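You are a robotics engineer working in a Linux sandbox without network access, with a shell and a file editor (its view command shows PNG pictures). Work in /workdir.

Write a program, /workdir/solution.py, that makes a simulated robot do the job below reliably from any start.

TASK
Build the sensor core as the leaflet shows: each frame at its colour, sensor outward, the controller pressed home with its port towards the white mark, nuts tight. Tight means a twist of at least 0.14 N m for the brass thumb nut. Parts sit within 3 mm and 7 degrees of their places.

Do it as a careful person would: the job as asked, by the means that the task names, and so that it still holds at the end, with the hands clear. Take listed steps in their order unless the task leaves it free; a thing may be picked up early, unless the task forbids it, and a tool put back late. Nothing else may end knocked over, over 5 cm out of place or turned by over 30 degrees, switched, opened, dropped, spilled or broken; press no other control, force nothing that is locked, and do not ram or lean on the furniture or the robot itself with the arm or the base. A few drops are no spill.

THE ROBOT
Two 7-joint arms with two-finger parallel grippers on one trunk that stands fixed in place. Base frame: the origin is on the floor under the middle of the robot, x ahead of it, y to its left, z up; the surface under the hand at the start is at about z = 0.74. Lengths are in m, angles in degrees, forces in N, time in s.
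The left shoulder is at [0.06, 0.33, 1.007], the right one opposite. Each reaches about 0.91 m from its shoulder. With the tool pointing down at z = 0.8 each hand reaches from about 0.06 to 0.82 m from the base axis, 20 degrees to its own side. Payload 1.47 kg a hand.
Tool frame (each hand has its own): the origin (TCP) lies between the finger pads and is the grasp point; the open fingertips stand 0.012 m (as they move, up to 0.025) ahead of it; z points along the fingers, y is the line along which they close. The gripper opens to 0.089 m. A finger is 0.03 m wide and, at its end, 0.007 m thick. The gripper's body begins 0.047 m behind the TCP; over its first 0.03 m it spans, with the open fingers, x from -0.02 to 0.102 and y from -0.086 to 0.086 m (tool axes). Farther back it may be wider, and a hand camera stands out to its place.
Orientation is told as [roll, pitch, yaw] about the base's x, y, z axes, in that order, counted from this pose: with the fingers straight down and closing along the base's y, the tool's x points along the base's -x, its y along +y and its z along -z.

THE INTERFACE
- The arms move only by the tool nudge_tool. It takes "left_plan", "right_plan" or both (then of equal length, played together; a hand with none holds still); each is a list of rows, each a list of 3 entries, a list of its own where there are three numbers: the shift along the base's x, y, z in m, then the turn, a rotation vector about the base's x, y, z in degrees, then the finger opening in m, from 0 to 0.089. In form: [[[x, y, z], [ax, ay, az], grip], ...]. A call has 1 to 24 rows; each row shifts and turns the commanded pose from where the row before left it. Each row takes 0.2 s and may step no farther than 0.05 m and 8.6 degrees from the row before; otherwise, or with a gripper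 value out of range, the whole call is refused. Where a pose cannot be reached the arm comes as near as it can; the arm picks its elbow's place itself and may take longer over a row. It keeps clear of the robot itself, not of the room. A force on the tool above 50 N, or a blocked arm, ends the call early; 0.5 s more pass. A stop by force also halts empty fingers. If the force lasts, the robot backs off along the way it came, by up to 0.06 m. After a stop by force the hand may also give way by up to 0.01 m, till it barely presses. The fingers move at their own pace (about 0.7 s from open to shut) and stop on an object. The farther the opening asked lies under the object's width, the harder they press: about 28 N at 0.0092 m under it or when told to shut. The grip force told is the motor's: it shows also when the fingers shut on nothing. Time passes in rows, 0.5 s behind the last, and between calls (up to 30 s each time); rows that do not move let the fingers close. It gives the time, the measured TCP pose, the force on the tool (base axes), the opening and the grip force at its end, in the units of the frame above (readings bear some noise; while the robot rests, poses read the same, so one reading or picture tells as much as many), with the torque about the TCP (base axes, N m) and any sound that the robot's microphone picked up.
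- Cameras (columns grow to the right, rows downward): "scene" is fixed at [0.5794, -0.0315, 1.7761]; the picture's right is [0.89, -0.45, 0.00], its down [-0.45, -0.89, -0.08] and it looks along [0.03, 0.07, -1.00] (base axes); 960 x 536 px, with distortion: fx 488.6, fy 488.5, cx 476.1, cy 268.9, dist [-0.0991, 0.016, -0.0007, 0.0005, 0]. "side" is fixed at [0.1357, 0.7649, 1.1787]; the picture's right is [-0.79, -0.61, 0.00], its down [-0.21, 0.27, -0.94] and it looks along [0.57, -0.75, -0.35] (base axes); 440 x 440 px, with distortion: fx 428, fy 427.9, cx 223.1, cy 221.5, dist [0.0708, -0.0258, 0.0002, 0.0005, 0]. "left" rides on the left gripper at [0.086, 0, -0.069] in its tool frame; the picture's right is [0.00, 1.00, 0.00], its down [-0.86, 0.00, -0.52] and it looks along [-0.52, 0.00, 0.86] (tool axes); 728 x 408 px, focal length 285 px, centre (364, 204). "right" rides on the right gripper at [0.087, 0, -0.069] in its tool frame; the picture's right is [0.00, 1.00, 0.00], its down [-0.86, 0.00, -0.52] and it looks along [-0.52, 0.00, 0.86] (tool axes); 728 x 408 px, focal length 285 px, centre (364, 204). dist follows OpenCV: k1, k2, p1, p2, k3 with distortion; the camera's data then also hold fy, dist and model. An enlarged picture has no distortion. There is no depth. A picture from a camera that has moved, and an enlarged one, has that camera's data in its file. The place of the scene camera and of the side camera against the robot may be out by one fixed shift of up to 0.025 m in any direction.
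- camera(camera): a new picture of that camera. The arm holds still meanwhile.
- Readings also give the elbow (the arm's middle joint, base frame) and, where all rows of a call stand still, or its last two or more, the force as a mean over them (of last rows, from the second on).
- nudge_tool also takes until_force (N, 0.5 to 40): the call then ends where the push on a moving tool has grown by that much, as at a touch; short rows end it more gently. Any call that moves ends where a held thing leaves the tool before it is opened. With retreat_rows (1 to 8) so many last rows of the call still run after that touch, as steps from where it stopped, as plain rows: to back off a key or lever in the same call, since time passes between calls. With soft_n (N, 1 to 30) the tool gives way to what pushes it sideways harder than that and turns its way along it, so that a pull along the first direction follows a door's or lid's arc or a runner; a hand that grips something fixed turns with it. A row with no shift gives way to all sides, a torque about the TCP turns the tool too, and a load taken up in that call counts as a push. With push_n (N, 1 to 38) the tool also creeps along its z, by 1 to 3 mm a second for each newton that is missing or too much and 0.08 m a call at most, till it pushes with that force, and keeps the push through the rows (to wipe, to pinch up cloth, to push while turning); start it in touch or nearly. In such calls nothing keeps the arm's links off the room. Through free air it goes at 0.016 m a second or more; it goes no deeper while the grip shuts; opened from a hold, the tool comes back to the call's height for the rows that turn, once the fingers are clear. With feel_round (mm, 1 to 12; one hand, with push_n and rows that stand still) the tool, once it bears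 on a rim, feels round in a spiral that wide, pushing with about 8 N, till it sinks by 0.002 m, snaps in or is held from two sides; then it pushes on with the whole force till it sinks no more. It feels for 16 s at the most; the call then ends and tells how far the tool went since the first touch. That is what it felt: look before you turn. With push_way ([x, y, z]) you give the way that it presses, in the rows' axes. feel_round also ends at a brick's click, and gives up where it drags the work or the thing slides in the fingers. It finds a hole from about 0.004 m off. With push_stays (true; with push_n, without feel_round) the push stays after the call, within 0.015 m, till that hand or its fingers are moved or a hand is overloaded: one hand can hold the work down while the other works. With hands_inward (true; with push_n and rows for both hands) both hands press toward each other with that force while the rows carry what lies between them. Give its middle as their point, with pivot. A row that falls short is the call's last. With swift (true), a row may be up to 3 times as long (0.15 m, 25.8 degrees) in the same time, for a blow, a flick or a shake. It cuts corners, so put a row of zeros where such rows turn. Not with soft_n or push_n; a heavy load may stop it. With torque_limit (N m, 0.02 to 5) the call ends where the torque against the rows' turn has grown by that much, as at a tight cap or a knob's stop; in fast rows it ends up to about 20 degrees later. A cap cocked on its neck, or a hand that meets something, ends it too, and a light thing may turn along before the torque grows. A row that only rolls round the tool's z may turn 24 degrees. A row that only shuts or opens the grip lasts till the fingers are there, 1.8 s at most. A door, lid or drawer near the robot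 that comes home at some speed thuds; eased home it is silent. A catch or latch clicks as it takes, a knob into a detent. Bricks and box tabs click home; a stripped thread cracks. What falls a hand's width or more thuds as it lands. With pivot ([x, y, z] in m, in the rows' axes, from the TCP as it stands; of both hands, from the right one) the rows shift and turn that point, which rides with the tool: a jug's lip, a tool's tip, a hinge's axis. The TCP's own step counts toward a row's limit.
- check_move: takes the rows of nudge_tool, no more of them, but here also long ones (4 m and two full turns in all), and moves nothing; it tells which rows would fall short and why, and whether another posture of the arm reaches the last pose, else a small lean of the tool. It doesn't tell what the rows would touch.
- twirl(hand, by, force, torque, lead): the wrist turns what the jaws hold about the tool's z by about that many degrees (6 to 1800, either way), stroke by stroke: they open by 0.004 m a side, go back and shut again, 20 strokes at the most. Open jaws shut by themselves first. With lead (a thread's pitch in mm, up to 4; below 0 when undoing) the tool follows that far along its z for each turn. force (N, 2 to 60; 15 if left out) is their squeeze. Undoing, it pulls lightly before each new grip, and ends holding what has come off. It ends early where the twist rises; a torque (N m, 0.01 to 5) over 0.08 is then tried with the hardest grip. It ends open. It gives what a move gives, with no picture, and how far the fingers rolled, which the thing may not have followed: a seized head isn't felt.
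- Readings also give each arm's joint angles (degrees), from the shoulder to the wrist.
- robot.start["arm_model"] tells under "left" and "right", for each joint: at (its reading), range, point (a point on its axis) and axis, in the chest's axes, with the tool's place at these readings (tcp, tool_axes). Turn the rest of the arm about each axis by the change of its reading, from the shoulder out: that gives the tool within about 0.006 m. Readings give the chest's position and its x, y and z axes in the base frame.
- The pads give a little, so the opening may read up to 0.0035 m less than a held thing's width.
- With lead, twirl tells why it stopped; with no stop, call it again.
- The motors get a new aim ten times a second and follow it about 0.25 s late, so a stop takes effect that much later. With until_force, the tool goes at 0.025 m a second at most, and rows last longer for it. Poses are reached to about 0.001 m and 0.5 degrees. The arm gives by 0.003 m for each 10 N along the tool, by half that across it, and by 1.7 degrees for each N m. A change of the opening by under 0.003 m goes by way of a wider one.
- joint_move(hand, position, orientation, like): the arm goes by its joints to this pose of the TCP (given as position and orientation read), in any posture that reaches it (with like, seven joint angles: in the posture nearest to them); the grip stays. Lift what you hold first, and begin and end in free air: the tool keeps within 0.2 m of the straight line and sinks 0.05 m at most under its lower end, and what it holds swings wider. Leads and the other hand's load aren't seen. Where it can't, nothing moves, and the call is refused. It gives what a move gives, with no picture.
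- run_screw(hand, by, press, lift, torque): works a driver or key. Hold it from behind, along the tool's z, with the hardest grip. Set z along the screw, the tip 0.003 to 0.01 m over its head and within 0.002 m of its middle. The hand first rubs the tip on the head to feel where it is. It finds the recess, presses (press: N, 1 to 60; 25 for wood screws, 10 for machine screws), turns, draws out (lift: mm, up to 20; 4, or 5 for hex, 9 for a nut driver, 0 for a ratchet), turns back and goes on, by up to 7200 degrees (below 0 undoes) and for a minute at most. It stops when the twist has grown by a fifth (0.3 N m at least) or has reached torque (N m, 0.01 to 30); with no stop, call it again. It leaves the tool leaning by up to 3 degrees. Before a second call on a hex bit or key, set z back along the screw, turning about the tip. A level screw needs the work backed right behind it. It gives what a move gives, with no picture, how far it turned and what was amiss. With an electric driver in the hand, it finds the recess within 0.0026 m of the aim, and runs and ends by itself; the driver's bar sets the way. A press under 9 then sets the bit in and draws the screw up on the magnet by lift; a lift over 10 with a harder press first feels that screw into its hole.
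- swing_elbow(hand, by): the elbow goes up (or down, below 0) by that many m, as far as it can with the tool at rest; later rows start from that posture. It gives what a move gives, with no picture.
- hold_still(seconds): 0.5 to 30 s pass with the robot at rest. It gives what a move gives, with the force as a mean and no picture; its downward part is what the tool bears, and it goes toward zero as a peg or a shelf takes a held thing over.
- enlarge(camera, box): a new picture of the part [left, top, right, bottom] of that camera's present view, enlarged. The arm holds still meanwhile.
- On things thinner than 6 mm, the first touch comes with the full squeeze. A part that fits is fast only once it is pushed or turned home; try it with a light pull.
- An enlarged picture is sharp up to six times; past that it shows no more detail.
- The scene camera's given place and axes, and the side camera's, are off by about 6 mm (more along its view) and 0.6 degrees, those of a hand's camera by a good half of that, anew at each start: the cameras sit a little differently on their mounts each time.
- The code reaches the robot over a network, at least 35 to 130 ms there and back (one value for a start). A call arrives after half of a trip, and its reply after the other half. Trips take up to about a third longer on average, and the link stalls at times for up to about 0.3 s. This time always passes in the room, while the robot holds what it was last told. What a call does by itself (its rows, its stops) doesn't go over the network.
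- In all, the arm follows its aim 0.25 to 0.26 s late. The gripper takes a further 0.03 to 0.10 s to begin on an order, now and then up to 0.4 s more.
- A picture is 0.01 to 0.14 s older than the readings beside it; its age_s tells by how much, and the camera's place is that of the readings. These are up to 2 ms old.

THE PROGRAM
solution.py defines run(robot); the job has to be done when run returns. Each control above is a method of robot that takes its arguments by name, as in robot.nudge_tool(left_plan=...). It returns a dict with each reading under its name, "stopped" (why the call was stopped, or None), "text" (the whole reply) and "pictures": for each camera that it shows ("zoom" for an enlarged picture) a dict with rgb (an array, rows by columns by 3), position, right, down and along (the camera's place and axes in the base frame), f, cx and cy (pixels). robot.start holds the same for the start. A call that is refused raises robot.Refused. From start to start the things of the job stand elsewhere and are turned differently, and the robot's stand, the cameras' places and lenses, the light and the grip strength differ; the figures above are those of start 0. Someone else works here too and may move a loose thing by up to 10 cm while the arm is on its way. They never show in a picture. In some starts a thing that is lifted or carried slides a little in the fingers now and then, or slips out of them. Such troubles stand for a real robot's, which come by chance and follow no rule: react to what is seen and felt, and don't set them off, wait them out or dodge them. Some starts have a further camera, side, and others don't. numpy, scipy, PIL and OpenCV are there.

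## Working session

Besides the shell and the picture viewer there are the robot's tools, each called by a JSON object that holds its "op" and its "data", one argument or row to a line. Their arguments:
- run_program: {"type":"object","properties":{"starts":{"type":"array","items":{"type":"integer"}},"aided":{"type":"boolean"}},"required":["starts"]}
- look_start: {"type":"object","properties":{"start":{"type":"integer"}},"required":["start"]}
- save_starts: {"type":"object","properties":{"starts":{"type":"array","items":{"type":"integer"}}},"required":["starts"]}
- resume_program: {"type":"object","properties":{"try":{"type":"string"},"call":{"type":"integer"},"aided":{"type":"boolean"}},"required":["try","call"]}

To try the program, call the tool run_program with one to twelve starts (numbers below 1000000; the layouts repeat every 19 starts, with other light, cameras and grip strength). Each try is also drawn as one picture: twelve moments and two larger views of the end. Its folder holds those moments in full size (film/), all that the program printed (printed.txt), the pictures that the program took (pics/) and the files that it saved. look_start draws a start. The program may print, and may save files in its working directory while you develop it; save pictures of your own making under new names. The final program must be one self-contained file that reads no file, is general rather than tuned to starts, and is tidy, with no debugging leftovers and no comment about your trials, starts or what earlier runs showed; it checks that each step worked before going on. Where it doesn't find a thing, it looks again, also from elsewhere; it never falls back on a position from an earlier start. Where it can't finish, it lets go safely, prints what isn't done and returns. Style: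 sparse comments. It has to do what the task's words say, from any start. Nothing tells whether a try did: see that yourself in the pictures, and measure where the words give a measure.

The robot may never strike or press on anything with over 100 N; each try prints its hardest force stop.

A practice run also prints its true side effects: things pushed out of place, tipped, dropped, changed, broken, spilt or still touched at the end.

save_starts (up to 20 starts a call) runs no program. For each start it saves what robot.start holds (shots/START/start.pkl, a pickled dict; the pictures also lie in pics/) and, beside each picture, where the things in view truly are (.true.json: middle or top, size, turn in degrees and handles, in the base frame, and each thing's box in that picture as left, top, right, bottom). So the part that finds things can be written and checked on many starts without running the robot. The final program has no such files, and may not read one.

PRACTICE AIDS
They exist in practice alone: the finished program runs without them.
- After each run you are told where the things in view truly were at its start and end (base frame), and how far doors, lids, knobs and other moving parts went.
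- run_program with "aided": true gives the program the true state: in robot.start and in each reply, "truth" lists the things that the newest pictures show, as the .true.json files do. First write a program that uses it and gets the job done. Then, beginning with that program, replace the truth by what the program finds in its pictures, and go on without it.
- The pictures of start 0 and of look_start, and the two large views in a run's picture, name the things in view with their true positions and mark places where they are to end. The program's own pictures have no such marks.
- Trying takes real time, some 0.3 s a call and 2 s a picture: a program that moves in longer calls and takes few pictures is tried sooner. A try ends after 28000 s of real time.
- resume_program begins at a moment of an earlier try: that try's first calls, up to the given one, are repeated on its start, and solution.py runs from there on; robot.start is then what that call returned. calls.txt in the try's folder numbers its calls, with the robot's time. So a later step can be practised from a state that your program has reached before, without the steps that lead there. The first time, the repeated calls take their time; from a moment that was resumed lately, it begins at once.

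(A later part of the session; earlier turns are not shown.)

```bash
cd /workdir && cat src/h_build.py
```

```text
# ---------------------------------------------------------------- building

TIGHT, TIGHT_ENOUGH = 0.2, 0.16


class Builder(Handler):
    def watch(self, arm, thing, zoom):
        """A view of the core from the side, by the hand that is not at work."""
        eye, point, options = self.other(arm), thing.middle, []
        for azimuth, slant in product(range(50, 171, 15), (50, 62)):
            T = stance(point, eye.side * azimuth, 0.38, slant, 27)
            if eye.reaches(T) and (self.above_all(eye, T) == T).all() and (angles := eye.posture(T)) is not None:
                flat = abs(towards(eye.side * azimuth) @ arm.T[:3, 1])
                askew = 4 * max(0, 0.6 - flat) if thing.kind in FRAMES.values() else abs(flat - 0.75)
                cramped = 50 * max(0, 0.02 - eye.elbow_room(angles)) + max(0, abs(angles[0]) - 30) / 30
                options.append((abs(azimuth - 100) / 90 + abs(slant - 62) / 100 + askew + cramped, T))
        if not options:
            return []
        T = min(options, key=FIRST)[1]
        if norm(eye.T[:3, 3] - T[:3, 3]) > 0.06:
            if eye.grip < OPEN:
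                eye.fingers(OPEN)
            try:
                self.travel(eye, T)
            except Trouble:
                return []
        return [eye.view(zoom, arm.hand)]

    def views(self, arm, thing):
        zoom = np.vstack([around(thing.corners, 0.01), self.core.corners])
        return [arm.view(zoom), *self.watch(arm, thing, zoom)]

    def measure_core(self, views):
        kind = self.assembly()
        hiders = self.near(self.core.middle, 0.15, *(thing for thing in self.things if thing.seated))
        score, T = fit(kind.shape, self.core.T, views, LEVEL, hiders=hiders, reaches=(2.5, 1.6, 1.0, 0.6, 0.4))
        if score < 0.45:
            T = refined(kind, self.core.T, views, 0.012, range(-8, 9, 2), hiders).T
            score = agreement(kind.shape, T, views, hiders)
        note("core", round(score, 2), T, (T - self.core.T)[:3, 3] * 1e3)  #dbg
        self.core.measured = score > 0.35
        if not self.core.measured:
            snap("core", views, [Thing(kind, T)])  #dbg
            raise Trouble("the base is no longer where it was")
        self.move_core(T)

    def inspect(self, arm):
        """Measures the held thing and the core from both hands."""
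        thing, shape = arm.load, arm.load.kind.shape
        self.check_hold(arm)
        views = self.views(arm, thing)
        self.check_hold(arm)
        self.measure_core(views)
        hiders, axes = self.near(thing.middle, 0.15, thing), arm.T[:3, :3]
        pivot = apply(thing.T, np.array(arm.pinch.centre) * MM)
        fine = min(4, np.degrees(0.002 / shape.radius))
        score, T = 0, thing.T
        for turns, span in ((6, 0.012), (18, 0.02)):
            poses = [turned(thing.T, axes[:, 1] * fine * k, pivot) for k in range(-turns, turns + 1)]
            found = sweep(shape, poses, views, grid(span, 0.001, axes[:, 0], axes[:, 2]), 0.001, hiders, 2)
            score, T = max((fit(shape, P, views, (3, 0.4, 3, 1, 4, 1), axes, pivot, hiders)
                            for P in (T, *(P for _, P in found))), key=FIRST)
            if score > 0.45:
                break
        note("in hand", round(score, 2), apply(inv(arm.T), apply(T, np.array(arm.pinch.centre) * MM)) * 1e3 - apply(inv(arm.T), pivot) * 1e3, rotvec(T[:3, :3] @ thing.T[:3, :3].T) @ axes)  #dbg
        snap("held", views, [Thing(thing.kind, T), self.core])  #dbg
        if score < 0.35:
            raise Trouble(f"the {thing.kind.name} cannot be made out in the fingers")
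        if thing.kind in FRAMES.values():
            T = faced(thing.kind, T, views, hiders, 0.15)
        if thing.kind is NUT and between(T[:3, 2], -axes[:, 2]) < 6:
            T = turned(T, np.degrees(np.cross(axes[:, 2], T[:3, 2])), apply(T, shape.middle))
        thing.T, arm.held = T, inv(arm.T) @ T
        for other in self.things:
            if thing.kind is CONTROLLER and other.kind is DECK:
                other.T = judged(DECK, other.T, views, [thing.body, self.core.body]).T

    def home(self, step, seat=None):
        """Where a part belongs; the controller goes by the deck, which has some play."""
        core = self.core.T
        if step.kind is CONTROLLER:
            core = next(thing.T for thing in self.things if thing.kind is DECK) @ inv(STEPS[2].seat)
        return core @ (step.seat if seat is None else seat)

    def sits(self, thing, step, high=1.8):
        """Whether the thing is in its place, or at most so many millimetres over it."""
        home = self.home(step)
        shift, turn = thing.middle - apply(home, thing.kind.shape.middle), (inv(home) @ thing.T)[:3, :3]
        note("  off", shift * 1e3, between(turn[:, 2], EZ), wrap(heading(turn[:, 0]), thing.kind.period))  #dbg
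        return (norm(shift[:2]) < 0.002 and -0.0025 < shift[2] < high * MM
                and between(turn[:, 2], EZ) < 6 and abs(wrap(heading(turn[:, 0]), thing.kind.period)) < 6)

    def bring(self, arm, step):
        """Carries the held part over its seat and returns the seat; None if it cannot go there as it is held."""
        for _ in range(3):
            target, held = self.target(hold_of(arm), arm.load, step), arm.held
            if target is None:
                return None
            self.travel(arm, lifted(self.core.T @ target[1] @ inv(held), step.entry * MM + 0.016))
            self.inspect(arm)
            corners = arm.load.kind.shape.corners
            if np.abs(apply(held, corners) - apply(arm.held, corners)).max() < 0.003:
                return target[1]
        raise Trouble(f"the {arm.load.kind.name} keeps shifting in the fingers")

    def feel_in(self, arm, goal, foot, entry, deep):
        """Lowers a part till it is `deep` in its fit, sliding about where it bears on the rim; the goal as felt."""
        tare, misses = arm.force, 0
        for _ in range(45):
            shift, turn = arm.miss(goal, foot)
            push = arm.force - tare
            note("  feel", round((entry + shift[2]) * 1e3, 1), shift[:2] * -1e3, turn, push)  #dbg
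            if entry + shift[2] > deep:
                return goal
            if push[2] > 2.5:
                misses, goal = misses + 1, shifted(goal, 0.07 * MM * push * (1, 1, 0))
            aside = 0.35 * MM * np.sqrt(max(0, misses - 3)) * towards(137.5 * misses)
            sink = -1.2 * MM if push[2] < 2.5 else 0 if push[2] < 6 else MM
            arm.steer((0.8 * (shift + aside) + 0.1 * MM * push) * (1, 1, 0) + EZ * sink, turn, foot)
            self.check_hold(arm)
        raise Trouble(f"the {arm.load.kind.name} does not go in")

    def slide_home(self, arm, goal, foot, tare):
        """Follows the fit down, giving way sideways, till the part bears on its seat."""
        stride = 0.009
        for _ in range(25):
            shift, turn = arm.miss(goal, foot)
            push = arm.force - tare
            note("  slide", round(shift[2] * 1e3, 1), shift[:2] * -1e3, turn, push)  #dbg
            if push[2] > (5 if shift[2] > -0.002 else 12) or shift[2] > 0.01:
                return
            down = np.clip(-shift[2] - 0.002, 0.0015, stride)
            stopped = arm.steer((0.5 * shift + 0.12 * MM * push) * (1, 1, 0) - EZ * down, turn, foot,
                                int(down / 0.004) + 1, until_force=8)
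            stride = 0.004 if stopped else min(2 * stride, 0.024)
            self.check_hold(arm)

    def peck(self, arm, goal, foot, entry, tare):
        """Sets the pins squarely on their sockets."""
        for _ in range(30):
            shift, turn = arm.miss(goal, foot)
            push = arm.force - tare
            note("  peck", round((entry + shift[2]) * 1e3, 1), shift[:2] * -1e3, turn, push)  #dbg
            if norm(shift[:2]) < 0.5 * MM and (push[2] > 2.5 or entry + shift[2] > 0.002):
                return
            arm.steer(0.7 * shift * (1, 1, 0) + EZ * (1.5 * MM if push[2] > 2 else -MM), turn, foot)

    def plug(self, arm, goal, foot, entry, tare):
        """Pushes the controller in till it snaps; begins anew a little to the side if the pins skid."""
        arm.heard = ""
        for count in range(6):
            spot = shifted(goal, 0.5 * MM * np.sqrt(count) * towards(137.5 * count))
            self.peck(arm, spot, foot, entry, tare)
            for _ in range(25):
                shift, turn = arm.miss(spot, foot)
                push = arm.force - tare
                note("  plug", round((entry + shift[2]) * 1e3, 1), shift[:2] * -1e3, turn, push, arm.read("torque"))  #dbg
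                if entry + shift[2] < 0.002 and (norm(shift[:2]) > 1.2 * MM or push[2] > 15):
                    break
                if push[2] > (14 if "snap" in arm.heard else 19) or shift[2] > 0.001:
                    return
                arm.steer(0.1 * MM * push * (1, 1, 0) - EZ * 0.002, turn, foot)
            arm.steer(EZ * 0.006, STILL, foot, 2)
            self.check_hold(arm)
        raise Trouble("the controller does not go in")

    def press(self, arm, home):
        """Presses the controller home with shut fingers."""
        tips = EZ * fingertip(0)
        goals = [tool(apply(home, np.array([-3, 0, 12.7]) * MM) + tips, heading(home[:3, 0]) + a) for a in (0, 180)]
        goal = min(goals, key=lambda T: abs(arm.wrist(T) - arm.wrist(arm.T)) + 500 * (not arm.reaches(T)))
        arm.heard = ""
        arm.fingers(0)
        self.travel(arm, lifted(goal, 0.012))
        arm.settle(lifted(goal, 0.007), tips, 0.001)
        tare = arm.force
        for _ in range(14):
            shift, turn = arm.miss(goal, tips)
            push = arm.force - tare
            note("  press", shift * -1e3, push)  #dbg
            if push[2] > (12 if "snap" in arm.heard else 22):
                break
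            arm.steer(0.1 * MM * push * (1, 1, 0) - EZ * 0.003, turn, tips, 2)
        arm.steer(EZ * 0.03, STILL, tips, 4)
        self.rise(arm)
        arm.fingers(0.05)

    def start_nut(self, arm, goal, foot, entry, tare):
        """Lowers the nut over the rod's tip till it bears on the thread."""
        for _ in range(12):
            shift, turn = arm.miss(goal, foot)
            push = arm.force - tare
            note("  nut", round((entry + shift[2]) * 1e3, 1), shift[:2] * -1e3, turn, push)  #dbg
            if entry + shift[2] > 0.007:
                break
            if push[2] > 4:
                return
            arm.steer((0.5 * shift + 0.1 * MM * push) * (1, 1, 0) - EZ * 0.001, turn, foot)
            self.check_hold(arm)
        raise Trouble("the nut missed its rod")

    def tighten(self, arm, step, runs):
        """Turns the nut in the fingers down its rod till it is tight; a run is so many degrees with such a squeeze."""
        nut, arm.load, twist = arm.load, None, 0
        nut.T = self.home(step)
        place = (nut.T @ inv(arm.held))[:3, 3] + EZ * 0.001
        for by, squeeze in runs:
            why = arm.call("twirl", hand=arm.name, by=by, force=squeeze, lead=1, torque=TIGHT)["stopped"] or ""
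            note("twirl", arm.T, arm.wrist(arm.T), arm.readings.get("fingers rolled"), why)  #dbg
            slip = re.search(r"about (\d+\.\d+) N m", why)
            twist = TIGHT if "torque asked for" in why else max(twist, float(slip[1]) if slip else 0)
            arm.aim = arm.T
            arm.fingers(0.034)
            if twist > TIGHT - 0.015 or why and not slip:
                break
            arm.settle(tool(place, split(arm.T)[1]))
        self.withdraw(arm, 0.034)
        if twist < TIGHT_ENOUGH:
            self.core.measured = False
            raise Trouble("the nut is not tight")

    def insert(self, arm, step, seat):
        thing, entry = arm.load, step.entry * MM
        goal = self.home(step, seat) @ inv(arm.held)
        foot = apply(arm.held, (0, -0.03, 0) if thing.kind in FRAMES.values() else STILL)
        arm.steer(*arm.miss(lifted(goal, entry + 0.003), foot), foot, 4, until_force=6)
        arm.settle(lifted(goal, entry + 0.002), foot)
        self.check_hold(arm)
        tare = arm.force
        if thing.kind is CONTROLLER:
            self.plug(arm, goal, foot, entry, tare)
        elif thing.kind is NUT:
            self.start_nut(arm, self.feel_in(arm, goal, foot, entry, 0.002), foot, entry, tare)
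            return self.tighten(arm, step, [(1800, 15)] + [(900, 60)] * 3)
        else:
            self.slide_home(arm, self.feel_in(arm, goal, foot, entry, min(0.003, entry - 0.0022)), foot, tare)
        self.release(arm)

    def confirm(self, arm, thing, step, high=1.8):
        """Makes sure that the thing is in its place, looking from other sides before it says no."""
        shape = thing.kind.shape
        for wrists in (None, ((60, 45), (170, 140, 300))):
            views = self.views(arm, thing) if wrists is None else [
                self.look(arm, thing.middle, side, 0.26, 35, around(self.core.corners, 0.015)) for side in wrists]
            self.measure_core(views)
            hiders = self.near(thing.middle, 0.15, thing)
            home = min((self.home(step, seat) for seat in step.seats()), key=lambda T: norm((T - thing.T)[:3, :3]))
            (_, raised), = sweep(shape, [home], views, np.outer(np.arange(30) * MM, EZ), MM, hiders, 1)
            score, T = max((fit(shape, P, views, (1.5, 1.5, 2, 2, 2, 2), hiders=hiders) for P in (home, raised, thing.T)),
                           key=FIRST)
            note("confirm", round(score, 2), T)  #dbg
            snap("confirm", views, [Thing(thing.kind, T), self.core])  #dbg
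            if score > 0.3:
                thing.T = T
                if self.sits(thing, step, high):
                    return
        raise Trouble(f"the {thing.kind.name} is not in its place")

    def begun(self, thing, step):
        """Whether a part that no hand holds is on its way into its place already."""
        if thing.kind is not NUT:
            return self.sits(thing, step, step.entry if thing.kind is CONTROLLER else 1.8)
        off = apply(inv(self.home(step)), thing.T[:3, 3])
        return norm(off[:2]) < 0.006 and -0.003 < off[2] < step.entry * MM and thing.T[2, 2] > 0.95

    def fetch(self, step):
        """Finds the part and lifts it, unless it is begun already; the hand for it, and the part."""
        thing = self.find(step.kind)
        begun = self.begun(thing, step)
        if begun and thing.kind is not NUT:
            return self.nearest(thing.middle), thing
        if begun:
            thing.T = lifted(self.home(step), thing.T[2, 3] - self.home(step)[2, 3])
        grasp = self.choose(thing, step, detours=not begun)
        self.pick(thing, grasp)
        if begun:
            self.tighten(grasp.arm, step, [(900, 60)] * 4)
        else:
            self.lift(grasp.arm)
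        return grasp.arm, thing

    def attempt(self, step):
        """One go at a part, from wherever it now is; tells whether it is in."""
        arm = next((arm for arm in self.arms if arm.load), None)
        if not self.core.measured:
            eye = self.other(arm) if arm else self.nearest(self.core.middle)
            self.find_core(eye)
            self.park(eye)
        arm, thing = (arm, arm.load) if arm else self.fetch(step)
        arm.heard = ""
        if arm.load:
            seat = self.bring(arm, step)
            if seat is None:
                self.regrip(arm, step)
                return False
            self.insert(arm, step, seat)
        if thing.kind is CONTROLLER:
            self.confirm(arm, thing, step, step.entry + 1)
            if "snap" not in arm.heard or not self.sits(thing, step, 0.8):
                self.press(arm, self.home(step))
        self.confirm(arm, thing, step)
        thing.seated = True
        return True

    def free(self, arm, lay_down):
        """Gets a hand clear of the work; it lets go of what does not come free."""
        arm.aim = arm.T
        if arm.load:
            try:
                self.check_hold(arm)
                self.lift(arm)
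                self.rise(arm)
                return lay_down(arm.load) and self.set_down(arm)
            except Trouble as trouble:
                print(f"Also, {trouble}.")
            if arm.load and arm.load.corners[:, 2].min() > self.ceiling() - 0.01:
                return
        if not arm.parked:
            arm.load = None
            self.withdraw(arm, max(arm.grip, arm.gap + RELEASE * (not arm.grip)))
            self.park(arm)

    def recover(self, lay_down):
        for arm in sorted(self.arms, key=lambda arm: arm.load is not None):
            try:
                self.free(arm, lay_down)
            except Trouble as trouble:
                print(f"Also, {trouble}.")

    def persist(self, action, *arguments, tries=4):
        """Repeats an action till it goes through; a part is gripped anew after every second failure."""
        self.tried = []
        for count in range(tries):
            try:
                if action(*arguments) is not False:
                    return
            except Trouble as trouble:
                print(f"Trying again: {trouble}.")
                note("TROUBLE", trouble)  #dbg
                self.recover(lambda thing: thing is self.core
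                             or count % 2 and (count > 5 or thing.kind not in FRAMES.values()))
        raise Lost("trying again did not help")

    def prepare(self):
        self.persist(self.survey)
        seen, arm = self.core.T, self.nearest(self.core.middle)
        self.persist(self.calibrate, arm)
        self.align_scene(seen)
        self.persist(self.sort_frames)
        self.persist(self.place_core, arm)
        self.persist(self.calibrate, self.other(arm))

    def finish(self):
        """Lays down whatever is still held and takes both hands away."""
        for _ in range(2):
            self.recover(lambda thing: True)


def run(robot):
    builder, left = Builder(robot), list(STEPS)
    begin(builder)  #dbg
    try:
        builder.prepare()
        left = only(builder, left)  #dbg
        while left:
            note("==== step", left[0].kind.name)  #dbg
            builder.persist(builder.attempt, left[0], tries=12)
            left.pop(0)
    except (Lost, robot.Refused) as why:
        print(f"Stopped: {why}.")
    try:
        builder.finish()
    except robot.Refused as why:
        print(f"The hands are not parked: {why}.")
    print("Not done: " + ", ".join(step.kind.name for step in left) if left else "The sensor core is built.")
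```

```bash
cd /workdir && cat src/d_arm.py; cat dbg.py
```

```text
# ---------------------------------------------------------------- the arms

LENS = np.array([0.0866, 0, -0.0693])
LENS_AXES = np.array([[0, -0.8563, -0.5165], [1, 0, 0], [0, -0.5165, 0.8563]])
OPEN = 0.089


def tool(p, yaw, lean=(0, 0, 0)):
    return pose(rot(lean) @ rz(yaw) @ DOWN, p)


def split(T):
    """A tool pose's lean from straight down, as a rotation vector, and its yaw."""
    lean = unit(np.cross(-EZ, T[:3, 2])) * between(-EZ, T[:3, 2])
    return lean, heading(rot(-lean) @ T[:3, 1]) - 90


def lean_of(T):
    return between(T[:3, 2], -EZ)


def footprint(T):
    """Where the tool and its camera stand over the table."""
    return apply(T, [-0.1 * EZ, LENS])[:, :2]


def way_out(T):
    """The steepest way up that runs between the fingers."""
    return unit(EZ - T[:3, 1] * T[2, 1])


def backed(T, distance):
    return shifted(T, way_out(T) * distance)


def stance(point, azimuth, distance, slant=20.0, off_axis=20.0, aside=0.0):
    """The tool pose whose camera sees the point from that azimuth, at that slant from the vertical."""
    R = rz(azimuth + 180) @ rot(EY * (off_axis - slant)) @ DOWN
    return pose(R, point - R @ (LENS + distance * rot(-EY * off_axis) @ rot(EX * aside) @ EZ))


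def zoom_box(pixels, size):
    """A box of the picture's proportions round the pixels."""
    low, high = np.clip(pixels.min(0), 0, size), np.clip(pixels.max(0), 0, size)
    half = size * np.clip(((high - low + 8) / size).max(), 1 / 6, 1) / 2
    middle = np.clip((low + high) / 2, half, size - half)
    return [int(round(v)) for v in (*(middle - half), *(middle + half))]


def camera_pose(picture):
    u, _, vt = np.linalg.svd(np.array([picture["right"], picture["down"], picture["along"]]).T)
    return pose(u @ vt, picture["position"])


HOMES = {1: tool((0.27, 0.46, 1.02), 70), -1: tool((0.31, -0.33, 1.02), -38)}


class Linkage:
    """An arm's joints, from their axes and the tool's pose at one set of angles."""

    def __init__(self, model, chest, T):
        self.zero, self.T = np.array(model["at"]), T
        self.points, self.axes = apply(chest, model["point"]), model["axis"] @ chest[:3, :3].T

    def forward(self, angles):
        """The tool's pose, and a point and the direction of each joint's axis."""
        T, points, axes = np.eye(4), [], []
        for point, axis, angle in zip(self.points, self.axes, angles - self.zero):
            points.append(apply(T, point))
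            axes.append(T[:3, :3] @ axis)
            T = T @ turned(np.eye(4), unit(axis) * angle, point)
        return T @ self.T, np.array(points), np.array(axes)

    def solve(self, goal, angles):
        """Angles near the given ones that reach the goal with the first joint kept; or None."""
        angles = np.array(angles, float)
        for _ in range(25):
            T, points, axes = self.forward(angles)
            error = np.r_[goal[:3, 3] - T[:3, 3], 0.2 * np.radians(rotvec(goal[:3, :3] @ T[:3, :3].T))]
            if norm(error) < 2e-4:
                return angles
            J = np.c_[np.cross(axes, T[:3, 3] - points), 0.2 * axes][1:]
            step = np.degrees(np.linalg.solve(J @ J.T + 2e-5 * np.eye(6), J @ error))
            angles[1:] += step * min(1, 20 / np.abs(step).max())
        return None


class Arm:
    def __init__(self, robot, readings, name):
        self.robot, self.readings, self.name = robot, readings, name
        self.side = 1 if name == "left" else -1
        self.shoulder = np.array([0.06, 0.33 * self.side, 1.007])
        self.grip, self.aim, self.mount = min(self.gap, OPEN), self.T, np.eye(4)
        self.lens = robot.start["pictures"][name]
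        self.load = self.held = self.pinch = None
        self.heard = ""
        chest = pose(np.array(readings["chest axes"]).T, readings["chest position"])
        self.linkage, self.wall = Linkage(readings["arm_model"][name], chest, self.T), -0.48
        self.home, self.avoid = HOMES[self.side], footprint(HOMES[-self.side])

    def read(self, what):
        return np.array(self.readings[f"{self.name}_{what}"], float)

    @property
    def T(self):
        R = Rotation.from_euler("xyz", self.read("orientation"), degrees=True).as_matrix()
        return pose(R @ DOWN, self.read("position"))

    @property
    def gap(self):
        return float(self.read("finger_gap"))

    @property
    def force(self):
        return self.read("ft_force")

    @property
    def parked(self):
        return norm(self.T[:3, 3] - self.home[:3, 3]) < 0.02

    @property
    def holds(self):
        return self.gap > max(0.0006, self.pinch.width * MM - 0.005)

    def call(self, control, **arguments):
        reply = getattr(self.robot, control)(**arguments)
        self.readings.update(reply)
        self.heard += str(reply.get("heard", ""))
        return reply

    def wrist(self, T):
        """How far the wrist is wound, from 0 to 360; at both ends the camera faces the shoulder."""
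        return (self.side * (split(T)[1] - heading(T[:3, 3] - self.shoulder)) + 10) % 360 - 10

    def stretch(self, T):
        d = T[:3, 3] - 0.247 * T[:3, 2] - self.shoulder
        axial = d @ T[:3, 2]
        return np.hypot(axial, norm(d - axial * T[:3, 2]) - 0.076)

    def posture(self, T):
        """Joint angles for a pose, with the elbow as upright as the wall lets it be."""
        azimuth = -self.side * heading(T[:3, 3] - 0.247 * T[:3, 2] - self.shoulder)
        angles = self.linkage.solve(T, [azimuth, 0, 0, 110, 0, 70, self.wrist(T) - 180])
        for _ in range(14):
            if angles is None or self.elbow_room(angles) > 0.025:
                break
            inward = self.linkage.solve(T, angles + np.eye(7)[0] * 4 * np.sign(angles[1]))
            if inward is None or abs(inward[6]) > 172 or self.elbow_room(inward) < self.elbow_room(angles) + 0.0005:
                break
            angles = inward
        return None if angles is None or abs(angles[6]) > 174 else angles

    def elbow_room(self, angles):
        return self.linkage.forward(angles)[1][3, 1] - 0.135 - self.wall

    def swing(self, T, angles):
        """Goes to a pose by the joints."""
        orientation = Rotation.from_matrix(T[:3, :3] @ DOWN).as_euler("xyz", degrees=True)
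        try:
            reply = self.call("joint_move", hand=self.name, position=T[:3, 3].tolist(),
                              orientation=orientation.tolist(), like=angles.tolist())
        except self.robot.Refused as why:
            note("refused", why)  #dbg
            return self.move(T)
        if np.abs(self.read("joint angles") - angles).max() > 8: note("posture", angles, self.read("joint angles"))  #dbg
        self.aim = self.T if reply["stopped"] else T
        return reply["stopped"]

    def line(self, start, goal, step):
        """Poses from start to goal, turning the way round that the wrist can go."""
        (lean0, yaw0), (lean1, yaw1) = split(start), split(goal)
        swing = wrap(heading(goal[:3, 3] - self.shoulder) - heading(start[:3, 3] - self.shoulder))
        turn = self.side * (self.wrist(goal) - self.wrist(start)) + swing
        shift = goal[:3, 3] - start[:3, 3]
        count = int(max(norm(shift) / step, (norm(lean1 - lean0) + abs(turn)) / 7.5)) + 1
        return [tool(start[:3, 3] + shift * s, yaw0 + turn * s, lean0 + (lean1 - lean0) * s)
                for s in np.arange(1, count + 1) / count]

    def rows(self, start, poses):
        return [[(b[:3, 3] - a[:3, 3]).tolist(), rotvec(b[:3, :3] @ a[:3, :3].T).tolist(), self.grip]
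                for a, b in zip([start, *poses], poses)]

    def play(self, rows, **options):
        for k in range(0, len(rows), 24):
            reply = self.call("nudge_tool", **{f"{self.name}_plan": rows[k:k + 24]}, **options)
            if reply["stopped"]:
                note("stop", self.name, reply["stopped"], self.force)  #dbg
                self.aim = self.T
                break
            for shift, turn, _ in rows[k:k + 24]:
                self.aim = pose(rot(turn) @ self.aim[:3, :3], self.aim[:3, 3] + shift)
        return reply["stopped"]

    def move(self, *goals, step=0.04, **options):
        poses = [self.aim]
        for goal in goals:
            poses += self.line(poses[-1], goal, step)
        return self.play(self.rows(poses[0], poses[1:]), **options)

    def miss(self, goal, point):
        """The shift of a point in the tool frame, and the turn, that are left to reach the goal."""
        return apply(goal, point) - apply(self.T, point), rotvec(goal[:3, :3] @ self.T[:3, :3].T)

    def steer(self, shift, turn, point, count=1, **options):
        """Shifts that point and turns about it; turns finer than the arm can make are left out."""
        turn = np.clip(np.where(np.abs(turn) > 0.3, 0.8 * turn, 0), -5, 5)
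        lever = self.T[:3, :3] @ point
        shift = shift + lever - rot(turn) @ lever
        count = max(count, int(norm(shift) / 0.02) + 1)
        return self.play([[(shift / count).tolist(), (turn / count).tolist(), self.grip]] * count, **options)

    def settle(self, goal, point=np.zeros(3), within=0.7 * MM):
        for _ in range(6):
            shift, turn = self.miss(goal, point)
            if np.abs(shift).max() < within and np.abs(turn).max() < 0.45:
                return
            self.steer(0.8 * shift, turn, point)

    def fingers(self, opening):
        self.grip = float(np.clip(opening, 0, OPEN))
        self.play(self.rows(self.aim, [self.aim]))

    @property
    def hand(self):
        return hand_shape(round(self.gap / MM)), self.T

    def reaches(self, T):
        return (self.stretch(T) < 0.638 and abs(self.wrist(T) - 180) < (165 if self.side > 0 else 152)
                and norm((T[:3, 3] - 0.247 * T[:3, 2] - self.shoulder)[:2]) > 0.2
                and apply(T, hand_shape(89).corners)[:, 1].min() - 0.02 > self.wall
                and (np.linalg.norm(footprint(T)[:, None] - self.avoid, axis=-1) > [[0.21, 0.18], [0.18, 0.15]]).all())

    def works(self, T, height):
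        return self.reaches(T) and self.reaches(lifted(T, height))

    def suits(self, T):
        """A tool that leans far needs a closer check of the joints."""
        if lean_of(T) < 20:
            return True
        angles = self.posture(T)
        return angles is not None and abs(angles[6]) < 168 and self.elbow_room(angles) > 0.015

    def view(self, points=None, *hiders):
        """A picture from the hand's camera, enlarged round the points if there are any."""
        self.call("hold_still", seconds=0.5)
        if points is None:
            picture = self.robot.camera(camera=self.name)["pictures"][self.name]
        else:
            whole = View(self.lens, self.T @ pose(LENS_AXES, LENS) @ self.mount)
            box = zoom_box(whole.project(points), whole.size)
            picture = self.robot.enlarge(camera=self.name, box=box)["pictures"]["zoom"]
        axes = camera_pose(picture)[:3, :3]
        camera = pose(axes, self.T[:3, 3] + axes @ LENS_AXES.T @ LENS)
        fingers = Shape()
        fingers.solids = self.hand[0].solids[:6]
        return View(picture, camera @ self.mount, [(fingers, self.T), *hiders])

# ---- debugging
import pickle, time, os
_D = {"b": None, "n": 0, "t0": time.time()}
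def _f(w):
    if isinstance(w, Thing): return f"<{w.kind.name} {_f(w.T)} s{w.score:.2f}>"
    if isinstance(w, np.ndarray) and w.shape == (4, 4):
        t = np.degrees(np.arccos(np.clip(w[2, 2], -1, 1)))
        return f"({w[0,3]*1e3:.1f},{w[1,3]*1e3:.1f},{w[2,3]*1e3:.1f}|{heading(w[:3,0]):.1f}" + (f" t{t:.1f})" if t > .05 else ")")
    if isinstance(w, np.ndarray): return "[" + " ".join(f"{v:.1f}" if abs(v) > 1 else f"{v:.2f}" for v in w.ravel()) + "]"
    if isinstance(w, (list, tuple)): return "[" + " ".join(map(_f, w)) + "]"
    if isinstance(w, Pinch): return f"w{w.width}"
    if isinstance(w, float): return f"{w:.3g}"
    return str(w)
def note(*words):
    b = _D["b"]
    with open("log.txt", "a") as f:
        f.write((f"{b.arms[0].readings['time']:.0f} #{_D['calls']} " + (f"[real {time.time() - _D['t0']:.0f} cpu {time.process_time():.0f}] " if str(words[0]).startswith("====") else "") if b else "") + " ".join(map(_f, words)) + "\n")
def keep(tag, **data):
    _D["n"] += 1
    pickle.dump(data, open(f"k{_D['n']:03d}_{tag}.pkl", "wb"))
def snap(tag, views, things, others=()):
    _D["n"] += 1
    ims = []
    for v in views:
        im = (255 * (v.rgb[..., ::-1] / 255.) ** .75).astype(np.uint8)
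        for group, col in ((others, (0, 255, 255)), (things, (255, 0, 255))):
            for t in group:
                hid = [o.body for o in _D["b"].things if o.kind is not t.kind or norm(o.middle - t.middle) > .025]
                for p in v.outline(*t.body, hid, 250)[1]: cv2.circle(im, tuple(((p - .5) * 16).astype(int)), 12, col, -1, cv2.LINE_AA, 4)
        ims.append(im)
    cv2.imwrite(f"k{_D['n']:03d}_{tag}.jpg", np.hstack(ims) if len(ims) < 3 else np.vstack([np.hstack(ims[:3]), np.hstack(ims[3:])]), [1, 88])
    data = dict(views=[dict(jpg=cv2.imencode(".jpg", v.rgb, [1, 96, 7, 0x111111])[1], f=v.f, cx=v.centre[0], cy=v.centre[1], camera=v.camera,
                            hiders=[(s.solids, T) for s, T in v.hiders]) for v in views],
                things=[(t.kind.name, t.T) for t in things], world=[(t.kind.name, t.T, t.seated, t.measured) for t in _D["b"].things])
    data["truth"] = _D.get("truth")
    pickle.dump(data, open(f"k{_D['n']:03d}_{tag}.pkl", "wb"))
    note(f"  snap k{_D['n']:03d}_{tag}")
class _Count:
    def __init__(s, r): s._r = r
    def __getattr__(s, k):
        a = getattr(s._r, k)
        if k in ("start", "Refused"): return a
        def g(**kw):
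            _D["calls"] += 1
            if time.time() - _D["t0"] > _D.get("limit", 6300):
                _D["limit"] = 1e9
                raise Lost("out of real time")
            r = a(**kw)
            if r.get("truth"): _D["truth"] = r["truth"]
            for line in r.get("text", "").split("\n"):
                if any(w in line for w in ("sound", "heard", "click", "thud", "microphone", "crack", "slid", "left the")): note("SOUND", line, [k for k in r if not k.startswith(("left", "right"))])
            if "right_elbow" in r:
                with open("poses.txt", "a") as f:
                    f.write(repr((_D["calls"], k, {n: r[n] for n in r if n.startswith(("left_", "right_")) or n in ("time", "stopped")}, kw)) + "\n")
            return r
        return g
def begin(b):
    _D["b"], _D["calls"] = b, 0
    b.robot = _Count(b.robot)
    for a in b.arms: a.robot = b.robot
def only(b, steps): return steps
```

```bash
cd /workdir && cat src/a_geom.py | sed -n 90,253p
```

```text
def towards(angle):
    return rz(angle)[:, 0]


def between(a, b):
    return math.degrees(math.acos(max(-1, min(1, a @ b / (norm(a) * norm(b))))))


def rect(x0, x1, y0, y1, radius=0.0):
    if not radius:
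        return np.array([[x0, y0], [x1, y0], [x1, y1], [x0, y1]], float)
    centres = rect(x0 + radius, x1 - radius, y0 + radius, y1 - radius)
    return np.array([c + radius * towards(180 + 90 * k + a)[:2]
                     for k, c in enumerate(centres) for a in (0, 30, 60, 90)])


def circle(x, y, radius):
    n = int(np.clip(radius * 3, 12, 48))
    return np.array([(x, y) + radius / np.cos(np.pi / n) * towards(360 * k / n)[:2] for k in range(n)])


def quarters(points):
    return [np.asarray(points, float) @ rz(90 * k)[:2, :2].T for k in range(4)]


def sides(polygon):
    return zip(polygon, np.roll(polygon, -1, 0))


class Shape:
    """The edges that show in a picture and the convex solids that hide or block, built in mm."""

    def __init__(self, step=2.0):
        self.step, self.rows, self.solids, self.marks = step, [], [], []

    def edge(self, a, b, face, other=None, smooth=False):
        a, b = np.array(a, float), np.array(b, float)
        count = max(1, int(norm(b - a) / self.step + 0.37))
        for k in range(count):
            point = (a + (b - a) * (k + 0.5) / count) * MM
            self.rows.append([*point, *unit(b - a), *face, *(face if other is None else other), smooth])

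    def paint(self, polygon, z, face=EZ, closed=True):
        for a, b in list(sides(polygon))[:None if closed else -1]:
            self.edge([*a, z], [*b, z], face)

    def mark(self, colour, spots, z):
        self.marks += [(colour, np.array([x, y, z + 0.4]) * MM) for x, y in spots]

    def walls(self, polygon, z0, z1, rims="oo", hole=False, closed=True):
        """Edges of an anticlockwise outline drawn out from z0 to z1.

        The lower and the upper rim each count always (a), only as the outline (o) or never (-).
        """
        along = unit(np.roll(polygon, -1, 0) - polygon)
        out = np.c_[along[:, 1], -along[:, 0], np.zeros(len(polygon))] * (-1 if hole else 1)
        for k, (a, b) in enumerate(list(sides(polygon))[:None if closed else -1]):
            for kind, z, face in zip(rims, (z0, z1), (-EZ, EZ)):
                if kind != "-":
                    self.edge([*a, z], [*b, z], face, out[k], kind == "o")
            if not hole and z1 - z0 > 4:
                self.edge([*a, z0], [*a, z1], out[k - 1], out[k], True)

    def rolled(self, x, y, radius, z, up):
        """Outlines of the four rounded edges round a box's top or bottom."""
        for k, (reach, half) in enumerate(((x, y), (y, x)) * 2):
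            R = rz(90 * k)
            for a in range(0, 91, 15):
                point, first, second = (rot(-EY * up * b)[:, 0] for b in (a, max(a - 7.5, 0), min(a + 7.5, 90)))
                middle = [reach, 0, z] + radius * point
                self.edge(R @ (middle - EY * half), R @ (middle + EY * half), R @ first, R @ second, True)

    def solid(self, polygon, z0, z1):
        polygon = polygon[::max(1, len(polygon) // 12)]
        along = unit(np.roll(polygon, -1, 0) - polygon)
        out = np.c_[along[:, 1], -along[:, 0], np.zeros(len(polygon))]
        limits = np.r_[(out[:, :2] * polygon).sum(1), z1, -z0]
        corners = np.array([[*p, z] for p in polygon for z in (z0, z1)])
        self.solids.append((np.vstack([out, EZ, -EZ]), limits * MM, corners * MM))

    def prism(self, polygon, z0, z1, rims="oo"):
        self.walls(polygon, z0, z1, rims)
        self.solid(polygon, z0, z1)

    def include(self, other, T):
        """Takes in another shape's edges and solids at that pose."""
        R, rows = T[:3, :3], other.table
        self.rows += np.c_[apply(T, rows[:, :3]), rows[:, 3:12] @ np.kron(np.eye(3), R.T), rows[:, 12]].tolist()
        self.solids += [(normals @ R.T, limits + normals @ R.T @ T[:3, 3], apply(T, corners))
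                        for normals, limits, corners in other.solids]

    @cached_property
    def table(self):
        return np.array(self.rows)

    @cached_property
    def corners(self):
        return np.vstack([s[2] for s in self.solids])

    @cached_property
    def middle(self):
        return (self.corners.min(0) + self.corners.max(0)) / 2

    @cached_property
    def radius(self):
        return np.linalg.norm(self.corners - self.middle, axis=1).max()

    @cached_property
    def skin(self):
        """Points over the solids' surfaces."""
        points = []
        for _, _, corners in self.solids:
            low, high = corners[::2], corners[1::2]
            ring = np.vstack([np.linspace(a, b, int(norm(b - a) / 0.004) + 1, endpoint=False)
                              for a, b in sides(low)])
            height = high[0, 2] - low[0, 2]
            points += [ring + EZ * h for h in np.linspace(0, height, int(height / 0.005) + 2)]
            core = (ring[::2] + ring.mean(0)) / 2
            points += [core, core + EZ * height]
        return np.vstack(points)

    def hides(self, points, eye, margin):
        hidden = np.zeros(len(points), bool)
        if not (np.linalg.norm(np.cross(unit(points - eye), self.middle - eye), axis=1) < self.radius + margin).any():
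            return hidden
        for normals, limits, _ in self.solids:
            room = limits + margin - points @ normals.T
            rate = (eye - points) @ normals.T
            t = room / np.where(np.abs(rate) < 1e-9, 1e-9, rate)
            enter = np.where(rate <= -1e-9, t, 0).max(1)
            leave = np.where(rate > -1e-9, t, 1).min(1)
            hidden |= np.maximum(enter, 0) < leave
        return hidden

    def telling(self, eye):
        """Which colour marks count from there: not hidden, nor meant to lie beside the shape and in line with it."""
        points = np.array([point for _, point in self.marks])
        beside = np.array([" " in name and self.gap(point[None]) > 0.003 for name, point in self.marks])
        return ~self.hides(points, eye, 0) & ~(beside & self.hides(points, 2 * points - eye, 0.002))

    def gap(self, points):
        """About how far the nearest of the points is from the solids."""
        return min((points @ normals.T - limits).max(1).min() for normals, limits, _ in self.solids)

    def seen(self, T, eye, hiders=(), most=700):
        """Edge points in sight from the eye, with their directions, in the base frame."""
        rows = self.table
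        local = apply(inv(T), eye)
        ray = unit(local - rows[:, :3])
        first, second = (ray * rows[:, 6:9]).sum(1) > 0.02, (ray * rows[:, 9:12]).sum(1) > 0.02
        keep = np.where(rows[:, 12] > 0, first ^ second, first | second)
        rows = rows[keep & (np.abs((ray * rows[:, 3:6]).sum(1)) < 0.96)]
        if len(rows) > most:
            rows = rows[np.linspace(0, len(rows) - 1, most).astype(int)]
        rows = rows[~self.hides(rows[:, :3], local, -0.25 * MM)]
        points, along = apply(T, rows[:, :3]), rows[:, 3:6] @ T[:3, :3].T
        for shape, where in hiders:
            back = inv(where)
            free = ~shape.hides(apply(back, points), apply(back, eye), 0.3 * MM)
            points, along = points[free], along[free]
        return points, along
```

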